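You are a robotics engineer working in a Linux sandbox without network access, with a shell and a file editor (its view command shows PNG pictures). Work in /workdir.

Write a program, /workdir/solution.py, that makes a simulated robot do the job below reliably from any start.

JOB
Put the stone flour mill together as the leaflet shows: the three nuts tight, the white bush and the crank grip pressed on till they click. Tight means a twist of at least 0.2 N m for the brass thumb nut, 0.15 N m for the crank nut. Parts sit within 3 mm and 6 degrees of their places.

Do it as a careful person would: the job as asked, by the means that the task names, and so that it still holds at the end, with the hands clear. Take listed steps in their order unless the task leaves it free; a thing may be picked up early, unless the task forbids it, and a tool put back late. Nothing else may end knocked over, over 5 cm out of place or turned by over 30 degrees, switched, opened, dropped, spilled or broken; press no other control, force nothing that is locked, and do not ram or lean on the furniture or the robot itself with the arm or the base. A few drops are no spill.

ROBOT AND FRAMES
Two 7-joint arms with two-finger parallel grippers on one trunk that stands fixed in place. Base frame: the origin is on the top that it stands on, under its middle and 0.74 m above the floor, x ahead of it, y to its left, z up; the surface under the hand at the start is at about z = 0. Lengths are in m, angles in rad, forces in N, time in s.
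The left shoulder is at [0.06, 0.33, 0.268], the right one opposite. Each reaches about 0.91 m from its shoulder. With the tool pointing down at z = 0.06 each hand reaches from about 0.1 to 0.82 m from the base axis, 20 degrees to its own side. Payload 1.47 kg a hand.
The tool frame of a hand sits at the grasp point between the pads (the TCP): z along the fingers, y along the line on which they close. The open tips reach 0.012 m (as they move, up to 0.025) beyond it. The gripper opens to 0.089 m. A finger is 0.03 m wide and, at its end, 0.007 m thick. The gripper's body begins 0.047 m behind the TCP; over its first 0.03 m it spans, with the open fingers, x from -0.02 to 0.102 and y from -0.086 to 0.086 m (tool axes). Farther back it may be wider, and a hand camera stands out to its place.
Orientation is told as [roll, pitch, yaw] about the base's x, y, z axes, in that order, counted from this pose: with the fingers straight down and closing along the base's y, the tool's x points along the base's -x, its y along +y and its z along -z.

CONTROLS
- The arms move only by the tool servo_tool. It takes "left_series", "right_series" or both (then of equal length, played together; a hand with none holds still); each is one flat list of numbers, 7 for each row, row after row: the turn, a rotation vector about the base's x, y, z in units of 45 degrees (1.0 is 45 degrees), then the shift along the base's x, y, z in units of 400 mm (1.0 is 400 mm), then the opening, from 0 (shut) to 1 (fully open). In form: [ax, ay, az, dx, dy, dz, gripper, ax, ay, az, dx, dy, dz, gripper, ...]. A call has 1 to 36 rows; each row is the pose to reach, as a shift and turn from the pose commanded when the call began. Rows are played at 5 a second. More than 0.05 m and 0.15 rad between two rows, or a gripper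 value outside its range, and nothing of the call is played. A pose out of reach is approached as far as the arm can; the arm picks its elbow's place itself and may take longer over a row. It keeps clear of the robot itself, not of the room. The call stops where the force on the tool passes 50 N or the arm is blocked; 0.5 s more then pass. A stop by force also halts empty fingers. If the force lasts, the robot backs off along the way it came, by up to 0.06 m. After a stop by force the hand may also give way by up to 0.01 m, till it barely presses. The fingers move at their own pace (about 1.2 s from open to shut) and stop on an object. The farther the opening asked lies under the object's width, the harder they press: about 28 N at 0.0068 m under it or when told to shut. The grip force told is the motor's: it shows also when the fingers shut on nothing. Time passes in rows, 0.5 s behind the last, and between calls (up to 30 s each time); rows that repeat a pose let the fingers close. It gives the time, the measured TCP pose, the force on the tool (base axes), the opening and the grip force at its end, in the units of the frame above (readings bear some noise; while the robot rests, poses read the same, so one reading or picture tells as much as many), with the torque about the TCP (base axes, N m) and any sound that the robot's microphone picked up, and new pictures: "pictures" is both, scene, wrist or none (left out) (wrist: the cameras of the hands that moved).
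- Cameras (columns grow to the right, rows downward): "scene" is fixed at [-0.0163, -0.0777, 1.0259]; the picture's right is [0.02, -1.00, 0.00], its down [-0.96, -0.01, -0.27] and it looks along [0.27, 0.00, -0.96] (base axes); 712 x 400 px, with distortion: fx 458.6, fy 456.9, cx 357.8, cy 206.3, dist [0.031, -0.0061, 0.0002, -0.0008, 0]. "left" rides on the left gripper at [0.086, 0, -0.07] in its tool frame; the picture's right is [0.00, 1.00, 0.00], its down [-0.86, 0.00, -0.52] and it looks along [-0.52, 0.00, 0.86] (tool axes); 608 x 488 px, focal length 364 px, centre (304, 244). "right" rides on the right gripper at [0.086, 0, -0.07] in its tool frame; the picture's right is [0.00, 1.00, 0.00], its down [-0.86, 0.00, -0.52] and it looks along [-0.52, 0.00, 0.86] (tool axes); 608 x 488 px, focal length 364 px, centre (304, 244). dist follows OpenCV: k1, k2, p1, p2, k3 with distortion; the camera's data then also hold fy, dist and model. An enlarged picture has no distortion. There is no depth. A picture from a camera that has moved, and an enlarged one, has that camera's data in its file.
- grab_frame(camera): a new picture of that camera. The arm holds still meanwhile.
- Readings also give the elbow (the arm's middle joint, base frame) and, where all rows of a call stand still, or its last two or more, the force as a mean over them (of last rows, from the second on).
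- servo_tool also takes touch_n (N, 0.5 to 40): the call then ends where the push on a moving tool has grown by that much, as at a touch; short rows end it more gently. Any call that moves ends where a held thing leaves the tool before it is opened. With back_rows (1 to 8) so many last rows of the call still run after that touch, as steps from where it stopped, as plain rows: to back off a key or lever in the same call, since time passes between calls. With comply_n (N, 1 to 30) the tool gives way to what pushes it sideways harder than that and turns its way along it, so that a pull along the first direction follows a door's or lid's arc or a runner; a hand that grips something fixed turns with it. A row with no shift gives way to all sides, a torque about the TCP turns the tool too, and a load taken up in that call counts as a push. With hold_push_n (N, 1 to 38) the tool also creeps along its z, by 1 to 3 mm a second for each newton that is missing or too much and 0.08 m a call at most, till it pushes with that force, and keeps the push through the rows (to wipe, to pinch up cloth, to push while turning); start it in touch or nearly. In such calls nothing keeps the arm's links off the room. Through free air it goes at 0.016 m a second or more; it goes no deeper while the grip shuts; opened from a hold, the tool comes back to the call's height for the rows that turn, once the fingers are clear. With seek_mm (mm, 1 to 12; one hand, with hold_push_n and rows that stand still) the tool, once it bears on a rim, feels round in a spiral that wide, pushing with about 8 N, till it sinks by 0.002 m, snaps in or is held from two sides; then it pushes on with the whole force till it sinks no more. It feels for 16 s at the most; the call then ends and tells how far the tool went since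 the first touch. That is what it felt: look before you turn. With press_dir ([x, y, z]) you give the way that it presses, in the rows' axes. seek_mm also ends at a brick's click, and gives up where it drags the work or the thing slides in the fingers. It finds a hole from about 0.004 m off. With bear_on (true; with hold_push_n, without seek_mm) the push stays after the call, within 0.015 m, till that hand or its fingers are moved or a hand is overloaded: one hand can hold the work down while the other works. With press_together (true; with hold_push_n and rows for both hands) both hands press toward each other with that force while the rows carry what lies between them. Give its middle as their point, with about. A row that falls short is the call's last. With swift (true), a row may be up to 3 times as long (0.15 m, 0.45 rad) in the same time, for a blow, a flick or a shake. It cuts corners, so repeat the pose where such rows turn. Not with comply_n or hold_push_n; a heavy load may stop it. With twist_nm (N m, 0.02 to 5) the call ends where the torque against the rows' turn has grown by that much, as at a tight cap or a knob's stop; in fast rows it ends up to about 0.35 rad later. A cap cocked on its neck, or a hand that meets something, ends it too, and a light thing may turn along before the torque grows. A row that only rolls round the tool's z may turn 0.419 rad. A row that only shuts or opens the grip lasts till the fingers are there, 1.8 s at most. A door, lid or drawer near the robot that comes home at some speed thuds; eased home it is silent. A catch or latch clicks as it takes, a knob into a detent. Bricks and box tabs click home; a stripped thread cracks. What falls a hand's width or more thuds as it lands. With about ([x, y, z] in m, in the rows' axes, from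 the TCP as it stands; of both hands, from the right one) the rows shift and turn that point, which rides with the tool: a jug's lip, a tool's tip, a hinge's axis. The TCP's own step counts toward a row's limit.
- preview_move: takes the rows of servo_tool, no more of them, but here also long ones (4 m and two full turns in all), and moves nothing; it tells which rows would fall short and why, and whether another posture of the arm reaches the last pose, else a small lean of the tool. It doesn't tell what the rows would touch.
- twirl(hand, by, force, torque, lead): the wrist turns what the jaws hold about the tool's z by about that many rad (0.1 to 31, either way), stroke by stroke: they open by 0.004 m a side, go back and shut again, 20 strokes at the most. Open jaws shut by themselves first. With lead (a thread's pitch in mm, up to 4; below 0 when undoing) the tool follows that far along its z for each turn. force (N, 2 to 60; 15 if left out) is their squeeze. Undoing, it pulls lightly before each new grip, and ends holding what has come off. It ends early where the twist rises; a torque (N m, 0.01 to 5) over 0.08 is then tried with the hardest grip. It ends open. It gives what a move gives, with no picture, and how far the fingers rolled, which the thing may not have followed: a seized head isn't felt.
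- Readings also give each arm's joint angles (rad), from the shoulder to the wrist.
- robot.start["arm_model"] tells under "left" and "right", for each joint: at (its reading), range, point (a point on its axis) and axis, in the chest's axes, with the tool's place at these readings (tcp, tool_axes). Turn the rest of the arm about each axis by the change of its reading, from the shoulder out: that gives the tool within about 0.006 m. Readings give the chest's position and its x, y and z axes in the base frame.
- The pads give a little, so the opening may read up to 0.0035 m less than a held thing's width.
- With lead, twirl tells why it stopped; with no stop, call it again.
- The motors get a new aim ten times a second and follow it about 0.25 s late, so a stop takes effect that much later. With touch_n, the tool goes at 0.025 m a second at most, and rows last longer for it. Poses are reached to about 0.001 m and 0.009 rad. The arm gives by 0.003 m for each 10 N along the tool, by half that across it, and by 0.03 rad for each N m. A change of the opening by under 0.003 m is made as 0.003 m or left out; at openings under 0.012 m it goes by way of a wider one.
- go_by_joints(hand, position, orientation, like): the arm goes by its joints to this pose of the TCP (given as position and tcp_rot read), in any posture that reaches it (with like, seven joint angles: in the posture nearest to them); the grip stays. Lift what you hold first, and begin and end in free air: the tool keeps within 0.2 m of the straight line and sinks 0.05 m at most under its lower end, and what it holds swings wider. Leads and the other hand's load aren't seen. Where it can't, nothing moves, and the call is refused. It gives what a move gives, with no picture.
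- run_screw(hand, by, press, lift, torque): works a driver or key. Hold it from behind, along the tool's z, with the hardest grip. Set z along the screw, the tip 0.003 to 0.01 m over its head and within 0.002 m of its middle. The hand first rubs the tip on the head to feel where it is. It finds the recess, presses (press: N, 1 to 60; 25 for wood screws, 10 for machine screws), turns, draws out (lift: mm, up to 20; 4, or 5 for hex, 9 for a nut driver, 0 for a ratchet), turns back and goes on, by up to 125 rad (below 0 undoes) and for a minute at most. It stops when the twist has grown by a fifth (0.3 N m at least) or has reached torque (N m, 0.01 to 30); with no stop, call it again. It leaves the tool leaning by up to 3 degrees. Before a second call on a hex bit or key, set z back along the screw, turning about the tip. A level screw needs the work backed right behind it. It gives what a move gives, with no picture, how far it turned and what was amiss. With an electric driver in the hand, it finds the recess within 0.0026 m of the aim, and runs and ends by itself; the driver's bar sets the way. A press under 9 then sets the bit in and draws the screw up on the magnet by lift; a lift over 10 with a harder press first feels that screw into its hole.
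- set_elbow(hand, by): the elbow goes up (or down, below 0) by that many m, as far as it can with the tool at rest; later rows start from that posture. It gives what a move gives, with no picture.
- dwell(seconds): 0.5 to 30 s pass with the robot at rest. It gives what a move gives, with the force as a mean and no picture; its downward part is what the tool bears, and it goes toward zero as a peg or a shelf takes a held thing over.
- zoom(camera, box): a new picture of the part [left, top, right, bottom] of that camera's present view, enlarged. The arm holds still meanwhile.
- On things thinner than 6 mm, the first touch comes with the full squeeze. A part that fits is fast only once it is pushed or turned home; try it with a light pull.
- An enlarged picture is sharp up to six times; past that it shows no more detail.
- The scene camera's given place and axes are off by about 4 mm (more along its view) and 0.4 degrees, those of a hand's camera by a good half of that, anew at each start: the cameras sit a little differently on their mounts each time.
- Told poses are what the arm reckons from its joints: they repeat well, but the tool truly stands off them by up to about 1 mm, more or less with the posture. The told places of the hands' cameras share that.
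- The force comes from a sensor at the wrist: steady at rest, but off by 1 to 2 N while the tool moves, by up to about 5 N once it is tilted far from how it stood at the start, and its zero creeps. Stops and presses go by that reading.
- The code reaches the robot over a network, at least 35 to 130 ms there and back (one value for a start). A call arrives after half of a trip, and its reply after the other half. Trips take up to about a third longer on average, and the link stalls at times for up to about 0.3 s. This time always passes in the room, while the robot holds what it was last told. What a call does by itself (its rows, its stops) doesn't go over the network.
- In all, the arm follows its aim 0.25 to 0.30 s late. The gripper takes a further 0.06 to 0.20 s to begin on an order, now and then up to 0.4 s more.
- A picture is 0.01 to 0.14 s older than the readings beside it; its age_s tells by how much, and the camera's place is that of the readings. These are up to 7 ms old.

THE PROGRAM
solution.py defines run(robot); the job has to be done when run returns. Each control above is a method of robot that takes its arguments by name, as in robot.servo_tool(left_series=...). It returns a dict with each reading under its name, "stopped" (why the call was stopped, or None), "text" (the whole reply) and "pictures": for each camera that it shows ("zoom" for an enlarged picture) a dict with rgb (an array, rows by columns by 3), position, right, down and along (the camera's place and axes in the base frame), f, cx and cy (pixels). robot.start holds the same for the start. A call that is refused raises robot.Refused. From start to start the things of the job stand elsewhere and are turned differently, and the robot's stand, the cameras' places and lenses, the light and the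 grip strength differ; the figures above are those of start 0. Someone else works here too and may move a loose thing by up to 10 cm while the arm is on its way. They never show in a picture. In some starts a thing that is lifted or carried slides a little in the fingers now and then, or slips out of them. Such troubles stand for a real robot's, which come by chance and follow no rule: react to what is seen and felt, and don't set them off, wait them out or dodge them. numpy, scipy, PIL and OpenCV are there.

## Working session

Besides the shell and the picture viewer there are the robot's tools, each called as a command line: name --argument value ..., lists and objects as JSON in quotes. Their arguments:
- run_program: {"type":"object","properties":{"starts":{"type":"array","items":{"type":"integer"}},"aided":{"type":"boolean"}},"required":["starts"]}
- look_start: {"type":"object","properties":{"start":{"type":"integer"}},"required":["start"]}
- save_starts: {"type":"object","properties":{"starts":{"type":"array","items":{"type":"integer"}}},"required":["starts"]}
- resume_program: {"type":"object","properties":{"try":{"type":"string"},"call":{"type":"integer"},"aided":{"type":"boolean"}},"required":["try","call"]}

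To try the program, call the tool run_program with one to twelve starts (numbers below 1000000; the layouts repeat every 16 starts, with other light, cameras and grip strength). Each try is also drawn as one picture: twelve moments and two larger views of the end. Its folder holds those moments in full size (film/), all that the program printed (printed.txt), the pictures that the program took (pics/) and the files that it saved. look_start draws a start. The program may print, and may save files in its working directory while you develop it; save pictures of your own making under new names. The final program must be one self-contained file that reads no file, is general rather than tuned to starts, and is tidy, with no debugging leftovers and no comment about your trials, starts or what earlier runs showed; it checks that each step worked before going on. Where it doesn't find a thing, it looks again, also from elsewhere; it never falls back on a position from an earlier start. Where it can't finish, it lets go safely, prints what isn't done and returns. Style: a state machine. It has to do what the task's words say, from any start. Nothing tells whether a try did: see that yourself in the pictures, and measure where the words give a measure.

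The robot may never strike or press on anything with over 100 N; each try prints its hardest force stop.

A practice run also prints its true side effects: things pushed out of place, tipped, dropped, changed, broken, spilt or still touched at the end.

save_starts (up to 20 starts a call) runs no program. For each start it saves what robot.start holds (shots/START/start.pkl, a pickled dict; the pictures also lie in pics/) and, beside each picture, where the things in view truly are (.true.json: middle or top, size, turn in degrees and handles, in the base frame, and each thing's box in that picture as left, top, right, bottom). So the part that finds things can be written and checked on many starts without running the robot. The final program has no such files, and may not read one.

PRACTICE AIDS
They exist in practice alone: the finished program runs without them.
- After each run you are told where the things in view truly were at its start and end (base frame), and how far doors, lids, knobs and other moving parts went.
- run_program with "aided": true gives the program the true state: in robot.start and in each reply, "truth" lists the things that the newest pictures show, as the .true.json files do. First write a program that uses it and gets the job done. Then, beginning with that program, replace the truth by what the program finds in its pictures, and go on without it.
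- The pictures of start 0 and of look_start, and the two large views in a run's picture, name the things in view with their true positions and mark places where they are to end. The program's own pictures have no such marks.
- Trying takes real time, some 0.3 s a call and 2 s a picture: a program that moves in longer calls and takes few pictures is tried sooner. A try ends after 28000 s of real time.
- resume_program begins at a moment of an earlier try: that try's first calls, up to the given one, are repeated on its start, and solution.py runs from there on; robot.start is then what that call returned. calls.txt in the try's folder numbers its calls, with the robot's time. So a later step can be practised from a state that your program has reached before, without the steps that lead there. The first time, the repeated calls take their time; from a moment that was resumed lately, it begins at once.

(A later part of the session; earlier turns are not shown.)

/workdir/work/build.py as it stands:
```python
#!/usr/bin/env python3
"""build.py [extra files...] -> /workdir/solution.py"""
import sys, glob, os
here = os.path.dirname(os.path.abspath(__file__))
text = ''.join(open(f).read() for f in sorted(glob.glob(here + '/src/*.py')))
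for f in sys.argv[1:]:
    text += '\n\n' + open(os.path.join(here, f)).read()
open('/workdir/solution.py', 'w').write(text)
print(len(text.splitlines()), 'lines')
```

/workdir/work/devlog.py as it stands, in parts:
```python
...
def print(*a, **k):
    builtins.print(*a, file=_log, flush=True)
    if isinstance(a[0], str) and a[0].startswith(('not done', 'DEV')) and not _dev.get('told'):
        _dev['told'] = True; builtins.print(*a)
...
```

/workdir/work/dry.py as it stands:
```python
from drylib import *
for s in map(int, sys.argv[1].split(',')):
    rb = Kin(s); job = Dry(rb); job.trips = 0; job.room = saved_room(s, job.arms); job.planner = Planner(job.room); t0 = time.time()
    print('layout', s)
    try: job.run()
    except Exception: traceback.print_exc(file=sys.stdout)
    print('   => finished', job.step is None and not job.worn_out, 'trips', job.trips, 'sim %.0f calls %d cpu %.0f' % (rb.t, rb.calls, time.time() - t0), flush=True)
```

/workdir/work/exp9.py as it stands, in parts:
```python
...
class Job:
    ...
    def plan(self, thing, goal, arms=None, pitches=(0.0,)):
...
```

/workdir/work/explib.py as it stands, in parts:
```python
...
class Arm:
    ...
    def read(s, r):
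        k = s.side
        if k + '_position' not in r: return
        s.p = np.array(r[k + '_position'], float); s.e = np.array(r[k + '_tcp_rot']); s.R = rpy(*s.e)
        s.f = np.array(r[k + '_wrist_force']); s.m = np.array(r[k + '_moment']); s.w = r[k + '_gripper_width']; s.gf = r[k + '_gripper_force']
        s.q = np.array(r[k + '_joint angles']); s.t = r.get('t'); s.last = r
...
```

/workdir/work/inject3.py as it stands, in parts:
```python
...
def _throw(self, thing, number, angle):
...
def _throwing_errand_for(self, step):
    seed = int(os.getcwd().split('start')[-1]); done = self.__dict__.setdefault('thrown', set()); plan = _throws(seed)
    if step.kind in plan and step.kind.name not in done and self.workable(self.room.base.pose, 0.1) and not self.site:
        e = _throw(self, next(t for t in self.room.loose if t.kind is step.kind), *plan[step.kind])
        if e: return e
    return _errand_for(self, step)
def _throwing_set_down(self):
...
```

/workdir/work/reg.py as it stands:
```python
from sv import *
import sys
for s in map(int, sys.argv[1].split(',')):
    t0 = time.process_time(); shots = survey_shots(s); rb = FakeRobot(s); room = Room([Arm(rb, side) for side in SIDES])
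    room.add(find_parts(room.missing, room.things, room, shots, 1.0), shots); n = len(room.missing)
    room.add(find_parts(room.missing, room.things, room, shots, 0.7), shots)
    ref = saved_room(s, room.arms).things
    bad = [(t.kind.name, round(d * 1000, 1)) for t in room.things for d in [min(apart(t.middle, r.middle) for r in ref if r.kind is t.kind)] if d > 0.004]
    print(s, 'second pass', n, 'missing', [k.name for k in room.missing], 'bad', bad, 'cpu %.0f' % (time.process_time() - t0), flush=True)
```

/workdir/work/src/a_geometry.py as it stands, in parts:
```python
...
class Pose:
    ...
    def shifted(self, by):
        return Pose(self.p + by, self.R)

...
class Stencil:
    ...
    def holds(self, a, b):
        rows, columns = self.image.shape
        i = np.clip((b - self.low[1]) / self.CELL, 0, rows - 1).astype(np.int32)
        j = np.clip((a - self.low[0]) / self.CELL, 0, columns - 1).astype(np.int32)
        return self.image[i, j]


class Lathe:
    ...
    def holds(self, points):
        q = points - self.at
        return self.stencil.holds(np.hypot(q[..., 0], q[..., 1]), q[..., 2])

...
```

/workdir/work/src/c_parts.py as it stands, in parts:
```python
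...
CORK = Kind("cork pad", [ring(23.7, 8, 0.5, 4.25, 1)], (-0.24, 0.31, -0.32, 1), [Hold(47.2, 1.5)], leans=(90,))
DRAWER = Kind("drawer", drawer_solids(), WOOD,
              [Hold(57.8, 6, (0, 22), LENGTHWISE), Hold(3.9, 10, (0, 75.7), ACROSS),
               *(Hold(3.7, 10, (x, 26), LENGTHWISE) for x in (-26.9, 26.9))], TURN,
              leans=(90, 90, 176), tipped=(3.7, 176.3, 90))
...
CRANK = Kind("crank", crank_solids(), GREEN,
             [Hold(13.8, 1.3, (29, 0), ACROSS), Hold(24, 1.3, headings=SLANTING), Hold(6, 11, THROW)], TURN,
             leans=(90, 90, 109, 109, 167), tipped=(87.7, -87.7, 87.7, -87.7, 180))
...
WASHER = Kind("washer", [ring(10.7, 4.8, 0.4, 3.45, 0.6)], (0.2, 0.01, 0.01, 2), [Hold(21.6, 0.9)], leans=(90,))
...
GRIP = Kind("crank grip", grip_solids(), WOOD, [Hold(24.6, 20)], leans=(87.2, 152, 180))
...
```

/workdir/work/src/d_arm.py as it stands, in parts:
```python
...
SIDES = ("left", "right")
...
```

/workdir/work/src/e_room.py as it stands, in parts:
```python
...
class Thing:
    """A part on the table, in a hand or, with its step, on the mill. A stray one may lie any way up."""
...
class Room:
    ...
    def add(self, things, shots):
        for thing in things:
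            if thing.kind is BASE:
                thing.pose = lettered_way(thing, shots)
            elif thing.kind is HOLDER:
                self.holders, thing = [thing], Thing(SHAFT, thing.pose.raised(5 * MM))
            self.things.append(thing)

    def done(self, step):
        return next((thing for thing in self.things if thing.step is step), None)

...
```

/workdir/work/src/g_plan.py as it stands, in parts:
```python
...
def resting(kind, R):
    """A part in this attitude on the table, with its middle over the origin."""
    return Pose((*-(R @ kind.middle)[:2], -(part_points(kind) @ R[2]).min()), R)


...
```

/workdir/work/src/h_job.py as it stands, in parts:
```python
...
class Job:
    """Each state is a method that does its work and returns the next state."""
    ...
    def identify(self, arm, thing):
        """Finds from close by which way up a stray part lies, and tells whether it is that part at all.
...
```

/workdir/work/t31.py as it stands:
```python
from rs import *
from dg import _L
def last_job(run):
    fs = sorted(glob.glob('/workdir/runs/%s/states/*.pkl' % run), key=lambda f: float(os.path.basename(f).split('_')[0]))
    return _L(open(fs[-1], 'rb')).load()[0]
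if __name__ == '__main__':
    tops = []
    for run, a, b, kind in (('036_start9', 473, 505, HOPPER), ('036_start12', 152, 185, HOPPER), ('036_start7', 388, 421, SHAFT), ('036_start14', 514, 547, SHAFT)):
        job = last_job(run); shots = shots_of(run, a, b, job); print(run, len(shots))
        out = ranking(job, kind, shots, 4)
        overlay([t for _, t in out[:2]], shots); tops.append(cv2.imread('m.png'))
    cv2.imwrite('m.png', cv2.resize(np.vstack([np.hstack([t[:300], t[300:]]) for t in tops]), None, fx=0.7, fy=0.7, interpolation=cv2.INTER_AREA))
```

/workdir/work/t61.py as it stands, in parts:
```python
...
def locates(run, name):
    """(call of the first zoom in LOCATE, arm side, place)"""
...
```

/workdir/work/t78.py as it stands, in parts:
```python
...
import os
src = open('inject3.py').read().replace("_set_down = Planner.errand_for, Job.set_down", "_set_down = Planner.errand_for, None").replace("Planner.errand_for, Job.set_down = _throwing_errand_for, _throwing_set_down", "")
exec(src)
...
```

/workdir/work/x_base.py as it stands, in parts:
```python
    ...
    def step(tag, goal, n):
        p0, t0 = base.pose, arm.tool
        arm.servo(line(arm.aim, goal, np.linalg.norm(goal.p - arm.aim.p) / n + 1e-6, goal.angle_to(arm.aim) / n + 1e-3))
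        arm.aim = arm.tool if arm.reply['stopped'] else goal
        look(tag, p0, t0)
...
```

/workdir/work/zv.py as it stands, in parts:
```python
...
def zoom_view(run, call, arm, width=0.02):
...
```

```bash
cd /workdir/work; python3 - <<'E'
s = open('inject3.py').read()
s = s.replace("""        e = _throw(self, next(t for t in self.room.loose if t.kind is step.kind), *plan[step.kind])
        if e: return e
""", """        for how in [plan[step.kind]] + [(0, 1.9), (2, 1.57)] * (step.kind is CRANK):
            e = _throw(self, next(t for t in self.room.loose if t.kind is step.kind), *how)
            if e: return e
        done.add(step.kind.name)
""")
open('inject3.py', 'w').write(s)
E
cat > t79.py <<'E'
from t61 import *
import time
for kind in (CRANK, DRAWER, WASHER, CORK, GRIP):
    res = []; t0 = time.time()
    for run in ['040_start%d' % s for s in range(116, 128) if s != 125]:
        job = last_job(run); job.room.doubts = []; job.room.things = []
        for z, side, at in locates(run, kind.name)[:1 + (kind is GRIP)]:
            arm = job.arms[SIDES.index(side)]; view, tool = zoom_view(run, z, arm, kind.holds[0].opening); arm.close_view = lambda *a: view
            g = Thing(kind, resting(kind, np.eye(3)).shifted(at * (1, 1, 0) + (0.003, -0.002, 0)))
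            ok = Job.identify(job, arm, g); res.append('%s%.0f' % ('' if ok else '!', math.degrees(g.pose.lean)))
    print(kind.name, res, 'cpu each %.1f' % ((time.time() - t0) / len(res)), flush=True)
E
python3 t79.py
```

```text
crank ['0', '0', '0', '0', '0', '0', '0', '0', '0', '0', '0'] cpu each 4.9
drawer ['0', '0', '0', '0', '0', '0', '0', '0', '0', '0', '0'] cpu each 6.4
washer ['0', '0', '0', '0', '0', '0', '0', '0', '0', '0', '0'] cpu each 0.5
cork pad ['0', '0', '0', '0', '!0', '0', '!0', '0', '0', '0', '0'] cpu each 0.7
crank grip ['87', '0', '87', '87', '87', '87', '87', '87', '87', '87', '87', '0', '87', '87', '87', '0', '87', '87', '87', '152', '87', '87'] cpu each 1.3
```

```bash
cd /workdir/work; (python3 reg.py 0,5,13 > r1.txt 2>&1; python3 dry.py 5 | tail -2 >> r1.txt) & python3 dry.py 0,13,14 2>&1 | grep -v "in place\|tight$\|clicked\|shut$" | tail -12; wait; cat r1.txt; python3 build.py devlog.py inject3.py; python3 -c "import ast;ast.parse(open('/workdir/solution.py').read())"
```

```text
   crank nut: crank nut left from [0.04 0.1 ] to SEAT ease 0.46 w 27 lean 0.00 cpu 0
   crank grip: crank grip left from [0.4  0.46] to (array([0.57, 0.41]), 90) ease 0.53 w 25 lean 0.60 cpu 1
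   => finished True trips 24 sim 670 calls 400 cpu 23
layout 14
   drawer: hopper left from [ 0.21 -0.11] to (array([ 0.28, -0.25]), 60) ease 1.17 w 60 lean 0.00 cpu 1
   bed stone: bed stone right from [0.07 0.09] to (array([0.15, 0.06]), -30) ease 0.37 w 48 lean 0.20 cpu 1
   bridge: bridge left from [0.57 0.06] to SEAT ease 0.24 w 59 lean 0.00 cpu 0
   brass nut: brass nut right from [ 0.09 -0.21] to (array([ 0.17, -0.17]), 0) ease 1.16 w 25 lean 0.60 cpu 1
   brass nut: brass nut left from [ 0.17 -0.17] to SEAT ease 0.38 w 25 lean 0.00 cpu 0
   crank: crank right from [ 0.16 -0.4 ] to (array([ 0.23, -0.22]), -60) ease 1.02 w 6 lean 0.40 cpu 1
   crank grip: crank grip left from [0.43 0.19] to (array([0.41, 0.12]), -120) ease 0.22 w 25 lean 0.60 cpu 0
   => finished True trips 24 sim 644 calls 386 cpu 19
0 second pass 0 missing [] bad [] cpu 17
5 second pass 1 missing [] bad [] cpu 19
13 second pass 0 missing [] bad [] cpu 17
   crank grip: crank grip right from [0.34 0.2 ] to (array([0.34, 0.2 ]), 150) ease 0.82 w 25 lean 0.60 cpu 0
   => finished True trips 26 sim 679 calls 399 cpu 20
2869 lines
```

run_program --starts '[128,129,130,131,132,133,134,135,136,137,138,141]'

```text
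start 128: the program ran to its end; ended at 1503 s after 816 calls; force stops 0; side effects: none; picture: runs/041_start128/film.png
truly, at the start (base frame, m): mill base middle [0.313, 0.021, 0.06], turned 7.0 degrees; flour drawer middle [0.187, -0.286, 0.017], turned -141.0 degrees; stone casing middle [0.588, 0.067, 0.026], turned -161.0 degrees; mill pillar middle [0.32, -0.136, 0.027], turned 153.0 degrees; mill pillar middle [0.317, -0.077, 0.027], turned 51.0 degrees; mill bridge middle [0.481, 0.043, 0.004], turned 79.0 degrees; grain hopper middle [0.375, -0.322, 0.028], turned -171.0 degrees; hopper lid middle [0.319, -0.222, 0.007], turned 124.0 degrees; drive shaft middle [0.377, 0.125, 0.062], turned -120.0 degrees; mill crank middle [0.413, -0.182, 0.013], turned -87.0 degrees; crank washer middle [0.453, 0.235, 0.003], turned -80.0 degrees; brass thumb nut middle [0.075, -0.087, 0.009], turned 62.0 degrees; brass thumb nut middle [0.206, -0.181, 0.009], turned -85.0 degrees; shaft bush middle [0.394, -0.091, 0.008], turned -124.0 degrees; crank nut middle [0.662, 0.049, 0.009], turned -162.0 degrees; crank grip middle [0.301, 0.268, 0.012], turned -90.0 degrees
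truly, at the end (base frame, m): mill base middle [0.313, 0.021, 0.06], turned 7.0 degrees; flour drawer middle [0.315, 0.001, 0.026], turned 7.0 degrees; stone casing middle [0.313, 0.021, 0.073], turned -157.0 degrees; mill pillar middle [0.259, 0.015, 0.073], turned 175.0 degrees; mill bridge middle [0.313, 0.021, 0.104], turned 6.0 degrees; grain hopper middle [0.313, 0.021, 0.13], turned -119.0 degrees; hopper lid middle [0.313, 0.021, 0.159], turned 160.0 degrees; drive shaft middle [0.313, 0.021, 0.141], turned -111.0 degrees; mill crank middle [0.349, 0.027, 0.184], turned 9.0 degrees; crank washer middle [0.051, -0.254, 0.003], turned 12.0 degrees; brass thumb nut middle [0.259, 0.015, 0.116], turned 13.0 degrees; brass thumb nut middle [0.366, 0.027, 0.116], turned -69.0 degrees; shaft bush middle [0.313, 0.021, 0.166], turned -103.0 degrees; crank grip middle [0.457, -0.009, 0.019], turned 60.0 degrees; warmer pane middle [0.254, -0.72, 0.054], turned -90.0 degrees; corner post middle [0.237, -0.61, 0.073], turned -90.0 degrees
not done: the washer is not fitted

start 129: the program ran to its end; ended at 1344 s after 730 calls; force stops 0; side effects: none; picture: runs/041_start129/film.png
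truly, at the start (base frame, m): mill base middle [0.359, 0.025, 0.06], turned -86.0 degrees; flour drawer middle [0.121, -0.011, 0.017], turned 88.0 degrees; cork pad middle [0.183, 0.135, 0.004], turned 169.0 degrees; bed stone middle [0.049, 0.16, 0.008], turned -69.0 degrees; stone spring middle [0.426, 0.338, 0.008], turned -161.0 degrees; runner stone middle [0.579, 0.121, 0.01], turned 179.0 degrees; stone casing middle [0.308, 0.233, 0.026], turned -158.0 degrees; mill pillar middle [0.279, -0.079, 0.027], turned 80.0 degrees; mill pillar middle [0.494, -0.041, 0.027], turned -86.0 degrees; mill bridge middle [0.264, 0.35, 0.004], turned -2.0 degrees; grain hopper middle [0.479, 0.156, 0.028], turned 150.0 degrees; hopper lid middle [0.425, -0.242, 0.007], turned -95.0 degrees; drive shaft middle [0.453, 0.065, 0.062], turned -77.0 degrees; mill crank middle [0.303, -0.166, 0.013], turned 43.0 degrees; crank washer middle [0.442, 0.423, 0.003], turned -1.0 degrees; brass thumb nut middle [0.262, 0.044, 0.009], turned 31.0 degrees
truly, at the end (base frame, m): mill base middle [0.359, 0.025, 0.06], turned -86.0 degrees; flour drawer middle [0.339, 0.023, 0.026], turned -86.0 degrees; stone casing middle [0.359, 0.025, 0.073], turned -169.0 degrees; mill pillar middle [0.363, -0.029, 0.073], turned 84.0 degrees; mill pillar middle [0.356, 0.079, 0.073], turned -173.0 degrees; mill bridge middle [0.359, 0.025, 0.104], turned 94.0 degrees; grain hopper middle [0.359, 0.025, 0.13], turned 124.0 degrees; hopper lid middle [0.359, 0.024, 0.159], turned -62.0 degrees; drive shaft middle [0.359, 0.024, 0.141], turned 87.0 degrees; mill crank middle [0.361, -0.011, 0.188], turned -86.0 degrees; crank washer middle [0.358, 0.024, 0.186], turned 124.0 degrees; brass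 thumb nut middle [0.363, -0.029, 0.116], turned 11.0 degrees; brass thumb nut middle [0.355, 0.078, 0.116], turned 64.0 degrees; shaft bush middle [0.359, 0.024, 0.166], turned -57.0 degrees; crank nut middle [0.359, 0.023, 0.197], turned 54.0 degrees; crank grip middle [0.364, -0.049, 0.202], turned -114.0 degrees

start 130: the program ran to its end; ended at 655 s after 329 calls; force stops 0; side effects: none; picture: runs/041_start130/film.png
truly, at the start (base frame, m): mill base middle [0.324, 0.064, 0.06], turned -20.0 degrees; flour drawer middle [0.327, -0.062, 0.017], turned -87.0 degrees; cork pad middle [0.333, 0.209, 0.004], turned -18.0 degrees; bed stone middle [0.446, 0.229, 0.008], turned -96.0 degrees; stone spring middle [0.155, 0.134, 0.008], turned -23.0 degrees; runner stone middle [0.45, -0.051, 0.01], turned -81.0 degrees; stone casing middle [0.198, 0.26, 0.026], turned 26.0 degrees; mill pillar middle [0.134, -0.251, 0.027], turned -5.0 degrees; mill pillar middle [0.144, -0.204, 0.027], turned -9.0 degrees; mill bridge middle [0.48, 0.355, 0.004], turned -73.0 degrees; grain hopper middle [0.12, 0.001, 0.028], turned 83.0 degrees; hopper lid middle [0.374, -0.192, 0.007], turned -28.0 degrees; drive shaft middle [0.471, 0.11, 0.062], turned -66.0 degrees; mill crank middle [0.411, -0.287, 0.013], turned 156.0 degrees; crank washer middle [0.203, 0.432, 0.003], turned 87.0 degrees; brass thumb nut middle [0.508, -0.298, 0.009], turned 2.0 degrees
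truly, at the end (base frame, m): mill base middle [0.324, 0.064, 0.06], turned -20.0 degrees; flour drawer middle [0.328, -0.062, 0.017], turned -87.0 degrees; cork pad middle [0.324, 0.064, 0.055], turned -52.0 degrees; bed stone middle [0.446, 0.229, 0.008], turned -96.0 degrees; stone spring middle [0.155, 0.134, 0.008], turned -23.0 degrees; runner stone middle [0.45, -0.051, 0.01], turned -81.0 degrees; stone casing middle [0.198, 0.26, 0.026], turned 26.0 degrees; mill pillar middle [0.134, -0.251, 0.027], turned -5.0 degrees; mill pillar middle [0.144, -0.204, 0.027], turned -9.0 degrees; mill bridge middle [0.48, 0.355, 0.004], turned -73.0 degrees; grain hopper middle [0.12, 0.001, 0.028], turned 83.0 degrees; hopper lid middle [0.374, -0.192, 0.007], turned -28.0 degrees; drive shaft middle [0.471, 0.11, 0.062], turned -66.0 degrees; mill crank middle [0.411, -0.287, 0.013], turned 156.0 degrees; crank washer middle [0.203, 0.432, 0.003], turned 87.0 degrees; brass thumb nut middle [0.508, -0.298, 0.009], turned 2.0 degrees
not done: the drawer is not fitted

start 131: the program ran to its end; ended at 1802 s after 887 calls; force stops 0; side effects: none; picture: runs/041_start131/film.png
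truly, at the start (base frame, m): mill base middle [0.353, -0.084, 0.06], turned 114.0 degrees; flour drawer middle [0.298, -0.255, 0.017], turned 88.0 degrees; cork pad middle [0.156, 0.273, 0.004], turned 73.0 degrees; bed stone middle [0.163, 0.0, 0.008], turned 26.0 degrees; stone spring middle [0.426, 0.22, 0.008], turned 138.0 degrees; runner stone middle [0.493, 0.283, 0.01], turned -140.0 degrees; stone casing middle [0.416, 0.081, 0.026], turned -83.0 degrees; mill pillar middle [0.429, -0.282, 0.027], turned 139.0 degrees; mill pillar middle [0.387, -0.283, 0.027], turned 53.0 degrees; mill bridge middle [0.546, 0.113, 0.004], turned 44.0 degrees; grain hopper middle [0.115, -0.082, 0.028], turned -1.0 degrees; hopper lid middle [0.188, -0.405, 0.007], turned 26.0 degrees; drive shaft middle [0.477, -0.044, 0.062], turned -64.0 degrees; mill crank middle [0.429, -0.221, 0.013], turned 151.0 degrees; crank washer middle [0.204, 0.141, 0.003], turned -126.0 degrees; brass thumb nut middle [0.214, -0.157, 0.009], turned 72.0 degrees
truly, at the end (base frame, m): mill base middle [0.3, -0.033, 0.06], turned 119.0 degrees; stone casing middle [0.3, -0.033, 0.073], turned -69.0 degrees; mill pillar middle [0.327, -0.08, 0.073], turned -161.0 degrees; mill pillar middle [0.274, 0.015, 0.073], turned 142.0 degrees; mill bridge middle [0.3, -0.033, 0.104], turned 119.0 degrees; grain hopper middle [0.3, -0.033, 0.13], turned 29.0 degrees; hopper lid middle [0.3, -0.033, 0.159], turned 101.0 degrees; drive shaft middle [0.3, -0.033, 0.141], turned -60.0 degrees; mill crank middle [0.485, 0.057, 0.005], turned -46.0 degrees; crank washer middle [0.204, 0.141, 0.003], turned -126.0 degrees; brass thumb nut middle [0.326, -0.08, 0.116], turned 54.0 degrees; brass thumb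 nut middle [0.273, 0.014, 0.116], turned -56.0 degrees; shaft bush middle [0.3, -0.033, 0.166], turned -8.0 degrees; crank nut middle [0.263, 0.087, 0.009], turned 36.0 degrees; crank grip middle [0.357, 0.264, 0.012], turned 74.0 degrees; corner post middle [0.237, -0.66, 0.073], turned -90.0 degrees
not done: the crank is not fitted

start 132: the program ran to its end; ended at 1890 s after 989 calls; force stops 0; side effects: none; picture: runs/041_start132/film.png
truly, at the start (base frame, m): mill base middle [0.351, 0.034, 0.06], turned -91.0 degrees; flour drawer middle [0.21, -0.175, 0.017], turned -88.0 degrees; cork pad middle [0.244, -0.087, 0.004], turned 160.0 degrees; bed stone middle [0.204, 0.232, 0.008], turned 166.0 degrees; stone spring middle [0.367, 0.357, 0.008], turned 139.0 degrees; runner stone middle [0.301, 0.318, 0.01], turned -53.0 degrees; stone casing middle [0.303, 0.214, 0.026], turned -118.0 degrees; mill pillar middle [0.209, -0.34, 0.027], turned 119.0 degrees; mill pillar middle [0.3, -0.258, 0.027], turned -79.0 degrees; mill bridge middle [0.413, 0.24, 0.004], turned -67.0 degrees; grain hopper middle [0.133, -0.025, 0.028], turned 25.0 degrees; hopper lid middle [0.385, -0.365, 0.007], turned -179.0 degrees; drive shaft middle [0.489, 0.081, 0.062], turned -56.0 degrees; mill crank middle [0.4, -0.173, 0.013], turned 34.0 degrees; crank washer middle [0.272, 0.06, 0.003], turned 35.0 degrees; brass thumb nut middle [0.415, -0.25, 0.009], turned 152.0 degrees
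truly, at the end (base frame, m): mill base middle [0.351, 0.034, 0.06], turned -91.0 degrees; flour drawer middle [0.33, 0.034, 0.026], turned -91.0 degrees; stone casing middle [0.351, 0.034, 0.073], turned -134.0 degrees; mill pillar middle [0.352, 0.088, 0.073], turned -167.0 degrees; mill pillar middle [0.35, -0.02, 0.073], turned -64.0 degrees; mill bridge middle [0.351, 0.034, 0.104], turned -91.0 degrees; grain hopper middle [0.351, 0.034, 0.13], turned 10.0 degrees; hopper lid middle [0.351, 0.033, 0.159], turned -120.0 degrees; drive shaft middle [0.351, 0.033, 0.141], turned -158.0 degrees; mill crank middle [0.35, -0.002, 0.188], turned -91.0 degrees; crank washer middle [0.351, 0.033, 0.186], turned -29.0 degrees; brass thumb nut middle [0.352, 0.088, 0.116], turned 144.0 degrees; brass thumb nut middle [0.35, -0.02, 0.116], turned -173.0 degrees; shaft bush middle [0.351, 0.033, 0.166], turned 56.0 degrees; crank nut middle [0.351, 0.032, 0.197], turned -122.0 degrees; crank grip middle [0.349, -0.04, 0.202], turned 1.0 degrees

start 133: the program ran to its end; ended at 555 s after 297 calls; force stops 0; side effects: none; picture: runs/041_start133/film.png
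truly, at the start (base frame, m): mill base middle [0.221, 0.074, 0.06], turned -171.0 degrees; flour drawer middle [0.287, -0.107, 0.017], turned 2.0 degrees; cork pad middle [0.424, -0.14, 0.004], turned 174.0 degrees; bed stone middle [0.354, 0.379, 0.008], turned 152.0 degrees; stone spring middle [0.071, 0.22, 0.008], turned 124.0 degrees; runner stone middle [0.195, 0.328, 0.01], turned -25.0 degrees; stone casing middle [0.52, 0.075, 0.026], turned -96.0 degrees; mill pillar middle [0.359, -0.095, 0.027], turned 112.0 degrees; mill pillar middle [0.107, 0.006, 0.027], turned -91.0 degrees; mill bridge middle [0.425, 0.103, 0.004], turned 100.0 degrees; grain hopper middle [0.3, -0.335, 0.028], turned 52.0 degrees; hopper lid middle [0.124, -0.219, 0.007], turned -172.0 degrees; drive shaft middle [0.416, -0.008, 0.062], turned -87.0 degrees; mill crank middle [0.341, -0.217, 0.013], turned -9.0 degrees; crank washer middle [0.325, 0.278, 0.003], turned 33.0 degrees; brass thumb nut middle [0.192, -0.224, 0.009], turned 18.0 degrees
truly, at the end (base frame, m): mill base middle [0.221, 0.074, 0.06], turned -171.0 degrees; flour drawer middle [0.233, -0.072, 0.017], turned -120.0 degrees; cork pad middle [0.221, 0.075, 0.055], turned -149.0 degrees; bed stone middle [0.354, 0.379, 0.008], turned 152.0 degrees; stone spring middle [0.071, 0.22, 0.008], turned 124.0 degrees; runner stone middle [0.195, 0.328, 0.01], turned -25.0 degrees; mill pillar middle [0.359, -0.095, 0.027], turned 112.0 degrees; mill pillar middle [0.107, 0.006, 0.027], turned -91.0 degrees; mill bridge middle [0.425, 0.103, 0.004], turned 100.0 degrees; grain hopper middle [0.3, -0.335, 0.028], turned 52.0 degrees; hopper lid middle [0.124, -0.219, 0.007], turned -172.0 degrees; drive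 shaft middle [0.416, -0.008, 0.062], turned -87.0 degrees; mill crank middle [0.341, -0.217, 0.013], turned -9.0 degrees; brass thumb nut middle [0.192, -0.224, 0.009], turned 18.0 degrees; brass thumb nut middle [0.316, -0.412, 0.009], turned -12.0 degrees; shaft bush middle [0.372, -0.354, 0.008], turned 95.0 degrees
not done: the drawer is not fitted

start 134: the program ran to its end; ended at 1080 s after 555 calls; force stops 0; side effects: none; picture: runs/041_start134/film.png
truly, at the start (base frame, m): mill base middle [0.58, -0.131, 0.06], turned 9.0 degrees; flour drawer middle [0.273, -0.432, 0.017], turned -20.0 degrees; cork pad middle [0.386, 0.086, 0.004], turned 108.0 degrees; bed stone middle [0.297, 0.131, 0.008], turned 11.0 degrees; stone spring middle [0.538, 0.024, 0.008], turned -172.0 degrees; stone casing middle [0.299, -0.162, 0.026], turned -31.0 degrees; mill pillar middle [0.234, -0.653, 0.027], turned 158.0 degrees; mill pillar middle [0.236, -0.567, 0.027], turned 80.0 degrees; mill bridge middle [0.203, -0.225, 0.004], turned 82.0 degrees; grain hopper middle [0.419, -0.565, 0.028], turned -5.0 degrees; hopper lid middle [0.073, -0.534, 0.007], turned 65.0 degrees; drive shaft middle [0.473, -0.232, 0.062], turned -78.0 degrees; mill crank middle [0.477, -0.429, 0.013], turned -98.0 degrees; crank washer middle [0.511, 0.129, 0.003], turned 140.0 degrees; brass thumb nut middle [0.155, -0.43, 0.009], turned 168.0 degrees; brass thumb nut middle [0.378, -0.452, 0.009], turned 17.0 degrees
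truly, at the end (base frame, m): mill base middle [0.57, -0.109, 0.06], turned 10.0 degrees; flour drawer middle [0.574, -0.13, 0.026], turned 10.0 degrees; runner stone middle [0.57, -0.109, 0.085], turned -110.0 degrees; stone casing middle [0.57, -0.109, 0.073], turned -18.0 degrees; mill pillar middle [0.517, -0.119, 0.074], turned -168.0 degrees; mill pillar middle [0.623, -0.099, 0.073], turned 147.0 degrees; mill bridge middle [0.57, -0.109, 0.104], turned 10.0 degrees; grain hopper middle [0.419, -0.565, 0.028], turned -5.0 degrees; hopper lid middle [0.073, -0.534, 0.007], turned 65.0 degrees; drive shaft middle [0.473, -0.232, 0.062], turned -78.0 degrees; mill crank middle [0.477, -0.429, 0.013], turned -98.0 degrees; brass thumb nut middle [0.715, -0.203, 0.013], turned -165.0 degrees; brass thumb nut middle [0.623, -0.1, 0.116], turned 31.0 degrees; shaft bush middle [0.369, -0.361, 0.008], turned -101.0 degrees; crank grip middle [0.271, -0.022, 0.012], turned 161.0 degrees; corner post middle [0.237, -0.86, 0.073], turned -90.0 degrees
not done: the brass nut is not fitted

start 135: the program ran to its end; ended at 1720 s after 940 calls; force stops 0; side effects: none; picture: runs/041_start135/film.png
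truly, at the start (base frame, m): mill base middle [0.351, -0.073, 0.06], turned -97.0 degrees; flour drawer middle [0.08, -0.141, 0.017], turned -177.0 degrees; cork pad middle [0.121, -0.006, 0.004], turned 172.0 degrees; stone spring middle [0.338, 0.211, 0.008], turned 166.0 degrees; runner stone middle [0.345, 0.139, 0.01], turned -106.0 degrees; stone casing middle [0.227, -0.048, 0.026], turned -55.0 degrees; mill pillar middle [0.476, -0.137, 0.027], turned -95.0 degrees; mill pillar middle [0.388, -0.272, 0.027], turned -179.0 degrees; mill bridge middle [0.422, 0.273, 0.004], turned -88.0 degrees; grain hopper middle [0.445, -0.399, 0.028], turned 116.0 degrees; hopper lid middle [0.293, -0.433, 0.007], turned -123.0 degrees; drive shaft middle [0.449, -0.066, 0.062], turned -82.0 degrees; mill crank middle [0.497, 0.026, 0.013], turned 102.0 degrees; crank washer middle [0.558, 0.068, 0.003], turned -152.0 degrees; brass thumb nut middle [0.348, -0.271, 0.009], turned 173.0 degrees; brass thumb nut middle [0.201, -0.312, 0.009], turned 119.0 degrees
truly, at the end (base frame, m): mill base middle [0.351, -0.073, 0.06], turned -97.0 degrees; flour drawer middle [0.33, -0.07, 0.026], turned -97.0 degrees; runner stone middle [0.351, -0.072, 0.085], turned -98.0 degrees; stone casing middle [0.351, -0.073, 0.073], turned -48.0 degrees; mill pillar middle [0.358, -0.019, 0.073], turned 144.0 degrees; mill pillar middle [0.344, -0.126, 0.073], turned -127.0 degrees; mill bridge middle [0.35, -0.073, 0.104], turned -98.0 degrees; grain hopper middle [0.351, -0.073, 0.13], turned 168.0 degrees; hopper lid middle [0.293, -0.433, 0.007], turned -123.0 degrees; drive shaft middle [0.452, -0.06, 0.062], turned -80.0 degrees; mill crank middle [0.497, 0.026, 0.013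], turned 102.0 degrees; crank washer middle [0.558, 0.068, 0.003], turned -152.0 degrees; brass thumb nut middle [0.344, -0.126, 0.116], turned 158.0 degrees; brass thumb nut middle [0.358, -0.019, 0.116], turned -76.0 degrees; shaft bush middle [0.394, -0.326, 0.008], turned 106.0 degrees; crank nut middle [0.335, 0.351, 0.009], turned -102.0 degrees
not done: the shaft is not fitted

start 136: the program ran to its end; ended at 622 s after 305 calls; force stops 0; side effects: none; picture: runs/041_start136/film.png
truly, at the start (base frame, m): mill base middle [0.366, 0.172, 0.06], turned -89.0 degrees; flour drawer middle [0.145, -0.162, 0.017], turned -114.0 degrees; cork pad middle [0.249, 0.068, 0.004], turned -82.0 degrees; bed stone middle [0.143, 0.237, 0.008], turned -118.0 degrees; stone spring middle [0.2, 0.217, 0.008], turned 132.0 degrees; runner stone middle [0.259, 0.166, 0.01], turned 95.0 degrees; stone casing middle [0.171, 0.457, 0.026], turned -124.0 degrees; mill pillar middle [0.413, 0.031, 0.027], turned 16.0 degrees; mill pillar middle [0.47, -0.032, 0.027], turned 89.0 degrees; mill bridge middle [0.328, 0.408, 0.004], turned 160.0 degrees; grain hopper middle [0.117, -0.002, 0.028], turned 116.0 degrees; hopper lid middle [0.483, 0.131, 0.007], turned 83.0 degrees; drive shaft middle [0.5, 0.225, 0.062], turned -105.0 degrees; mill crank middle [0.298, -0.056, 0.013], turned 161.0 degrees; crank washer middle [0.442, 0.461, 0.003], turned -50.0 degrees; brass thumb nut middle [0.335, 0.004, 0.009], turned 142.0 degrees
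truly, at the end (base frame, m): mill base middle [0.366, 0.172, 0.06], turned -89.0 degrees; flour drawer middle [0.188, -0.163, 0.032], turned -98.0 degrees; cork pad middle [0.366, 0.172, 0.055], turned -81.0 degrees; bed stone middle [0.143, 0.237, 0.008], turned -118.0 degrees; stone spring middle [0.201, 0.296, 0.008], turned 162.0 degrees; runner stone middle [0.344, 0.313, 0.01], turned -60.0 degrees; stone casing middle [0.171, 0.457, 0.026], turned -124.0 degrees; mill pillar middle [0.413, 0.031, 0.027], turned 16.0 degrees; mill pillar middle [0.47, -0.032, 0.027], turned 89.0 degrees; mill bridge middle [0.328, 0.408, 0.004], turned 160.0 degrees; grain hopper middle [0.117, -0.002, 0.028], turned 116.0 degrees; hopper lid middle [0.483, 0.131, 0.007], turned 83.0 degrees; drive shaft middle [0.5, 0.225, 0.062], turned -105.0 degrees; mill crank middle [0.298, -0.056, 0.013], turned 161.0 degrees; crank washer middle [0.442, 0.461, 0.003], turned -50.0 degrees; brass thumb nut middle [0.335, 0.004, 0.009], turned 142.0 degrees
not done: the drawer is not fitted

start 137: the program ran to its end; ended at 1320 s after 724 calls; force stops 0; side effects: none; picture: runs/041_start137/film.png
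truly, at the start (base frame, m): mill base middle [0.284, 0.123, 0.06], turned -85.0 degrees; flour drawer middle [0.15, -0.087, 0.017], turned 150.0 degrees; cork pad middle [0.271, -0.038, 0.004], turned -85.0 degrees; bed stone middle [0.373, 0.294, 0.008], turned -40.0 degrees; stone spring middle [0.194, 0.134, 0.008], turned 142.0 degrees; runner stone middle [0.483, 0.313, 0.01], turned -174.0 degrees; stone casing middle [0.247, 0.359, 0.026], turned 128.0 degrees; mill pillar middle [0.518, -0.094, 0.027], turned 150.0 degrees; mill pillar middle [0.089, 0.087, 0.027], turned 124.0 degrees; mill bridge middle [0.612, 0.294, 0.004], turned 146.0 degrees; grain hopper middle [0.388, 0.153, 0.028], turned -163.0 degrees; hopper lid middle [0.47, 0.033, 0.007], turned 13.0 degrees; drive shaft middle [0.499, 0.138, 0.062], turned -56.0 degrees; mill crank middle [0.453, -0.069, 0.013], turned 107.0 degrees; crank washer middle [0.132, 0.175, 0.003], turned -59.0 degrees; brass thumb nut middle [0.34, -0.153, 0.009], turned 130.0 degrees
truly, at the end (base frame, m): mill base middle [0.284, 0.123, 0.06], turned -85.0 degrees; flour drawer middle [0.264, 0.121, 0.026], turned -85.0 degrees; stone casing middle [0.284, 0.123, 0.073], turned 121.0 degrees; mill pillar middle [0.279, 0.176, 0.073], turned -175.0 degrees; mill pillar middle [0.289, 0.069, 0.073], turned -6.0 degrees; mill bridge middle [0.284, 0.123, 0.104], turned 96.0 degrees; grain hopper middle [0.284, 0.122, 0.13], turned 174.0 degrees; hopper lid middle [0.284, 0.123, 0.159], turned 32.0 degrees; drive shaft middle [0.284, 0.123, 0.141], turned -79.0 degrees; mill crank middle [0.215, 0.279, 0.009], turned -64.0 degrees; crank washer middle [0.132, 0.175, 0.003], turned -59.0 degrees; brass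 thumb nut middle [0.289, 0.069, 0.116], turned 126.0 degrees; brass thumb nut middle [0.279, 0.177, 0.116], turned 104.0 degrees; shaft bush middle [0.284, 0.123, 0.166], turned 46.0 degrees; crank nut middle [0.495, 0.21, 0.009], turned 162.0 degrees; crank grip middle [0.401, 0.418, 0.012], turned -21.0 degrees
not done: the crank is not fitted

start 138: the program ran to its end; ended at 651 s after 338 calls; force stops 0; side effects: none; picture: runs/041_start138/film.png
truly, at the start (base frame, m): mill base middle [0.339, 0.039, 0.06], turned 153.0 degrees; flour drawer middle [0.273, -0.085, 0.017], turned -90.0 degrees; cork pad middle [0.482, 0.234, 0.004], turned 94.0 degrees; bed stone middle [0.215, 0.185, 0.008], turned 15.0 degrees; stone spring middle [0.215, 0.013, 0.008], turned 167.0 degrees; runner stone middle [0.455, -0.097, 0.01], turned -6.0 degrees; stone casing middle [0.211, 0.306, 0.026], turned -99.0 degrees; mill pillar middle [0.289, 0.178, 0.027], turned 103.0 degrees; mill pillar middle [0.292, -0.172, 0.027], turned 179.0 degrees; mill bridge middle [0.656, 0.267, 0.004], turned 117.0 degrees; grain hopper middle [0.164, -0.124, 0.028], turned -10.0 degrees; hopper lid middle [0.388, -0.22, 0.007], turned 40.0 degrees; drive shaft middle [0.498, 0.099, 0.062], turned -83.0 degrees; mill crank middle [0.411, -0.322, 0.013], turned 45.0 degrees; crank washer middle [0.37, 0.311, 0.003], turned 136.0 degrees; brass thumb nut middle [0.462, -0.156, 0.009], turned -28.0 degrees
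truly, at the end (base frame, m): mill base middle [0.339, 0.039, 0.06], turned 153.0 degrees; flour drawer middle [0.211, -0.261, 0.017], turned -79.0 degrees; cork pad middle [0.339, 0.039, 0.055], turned 67.0 degrees; bed stone middle [0.215, 0.185, 0.008], turned 15.0 degrees; stone spring middle [0.215, 0.013, 0.008], turned 167.0 degrees; runner stone middle [0.455, -0.097, 0.01], turned -6.0 degrees; stone casing middle [0.211, 0.306, 0.026], turned -99.0 degrees; mill pillar middle [0.289, 0.178, 0.027], turned 103.0 degrees; mill pillar middle [0.292, -0.172, 0.027], turned 179.0 degrees; mill bridge middle [0.656, 0.267, 0.004], turned 117.0 degrees; grain hopper middle [0.164, -0.124, 0.028], turned -10.0 degrees; hopper lid middle [0.388, -0.22, 0.007], turned 40.0 degrees; drive shaft middle [0.498, 0.099, 0.062], turned -83.0 degrees; mill crank middle [0.411, -0.322, 0.013], turned 45.0 degrees; crank washer middle [0.37, 0.311, 0.003], turned 136.0 degrees; brass thumb nut middle [0.462, -0.156, 0.009], turned -28.0 degrees
not done: the drawer is not fitted

start 141: the program ran to its end; ended at 1363 s after 686 calls; force stops 0; side effects: none; picture: runs/041_start141/film.png
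truly, at the start (base frame, m): mill base middle [0.297, 0.095, 0.06], turned -88.0 degrees; flour drawer middle [0.097, -0.114, 0.017], turned -5.0 degrees; bed stone middle [0.27, 0.33, 0.008], turned -149.0 degrees; stone spring middle [0.268, 0.2, 0.008], turned 53.0 degrees; runner stone middle [0.262, 0.434, 0.01], turned -168.0 degrees; stone casing middle [0.36, 0.241, 0.026], turned -47.0 degrees; mill pillar middle [0.131, -0.012, 0.027], turned -167.0 degrees; mill pillar middle [0.33, -0.136, 0.027], turned -87.0 degrees; mill bridge middle [0.524, 0.182, 0.004], turned -109.0 degrees; grain hopper middle [0.325, -0.05, 0.028], turned 31.0 degrees; hopper lid middle [0.192, 0.081, 0.007], turned -37.0 degrees; drive shaft middle [0.422, 0.153, 0.062], turned -81.0 degrees; mill crank middle [0.359, -0.23, 0.013], turned 104.0 degrees; crank washer middle [0.477, 0.291, 0.003], turned -90.0 degrees; brass thumb nut middle [0.413, -0.064, 0.009], turned 98.0 degrees; brass thumb nut middle [0.116, 0.044, 0.009], turned 18.0 degrees
truly, at the end (base frame, m): mill base middle [0.297, 0.095, 0.06], turned -88.0 degrees; mill crank middle [0.506, 0.157, 0.013], turned 50.0 degrees; crank washer middle [0.477, 0.291, 0.003], turned -90.0 degrees; brass thumb nut middle [0.299, 0.041, 0.116], turned -52.0 degrees; crank nut middle [0.041, 0.105, 0.009], turned -179.0 degrees; crank grip middle [0.401, 0.458, 0.012], turned 60.0 degrees; shaft holder middle [0.42, 0.152, 0.016], turned -81.0 degrees; docker frame middle [0.283, 0.687, 0.088], turned -90.0 degrees; end disc middle [0.188, 0.75, 0.004], turned -90.0 degrees; axle nut middle [0.186, 0.675, 0.009], turned -90.0 degrees; wheel spacer middle [0.183, 0.61, 0.005], turned -90.0 degrees; wheel spacer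 middle [0.328, 0.545, 0.005], turned -69.0 degrees; flour mill leaflet middle [0.566, -0.147, 0.133], turned -83.0 degrees; wheel spacer middle [0.198, 0.55, 0.005], turned -83.0 degrees; wheel spacer middle [0.263, 0.545, 0.005], turned -76.0 degrees
```

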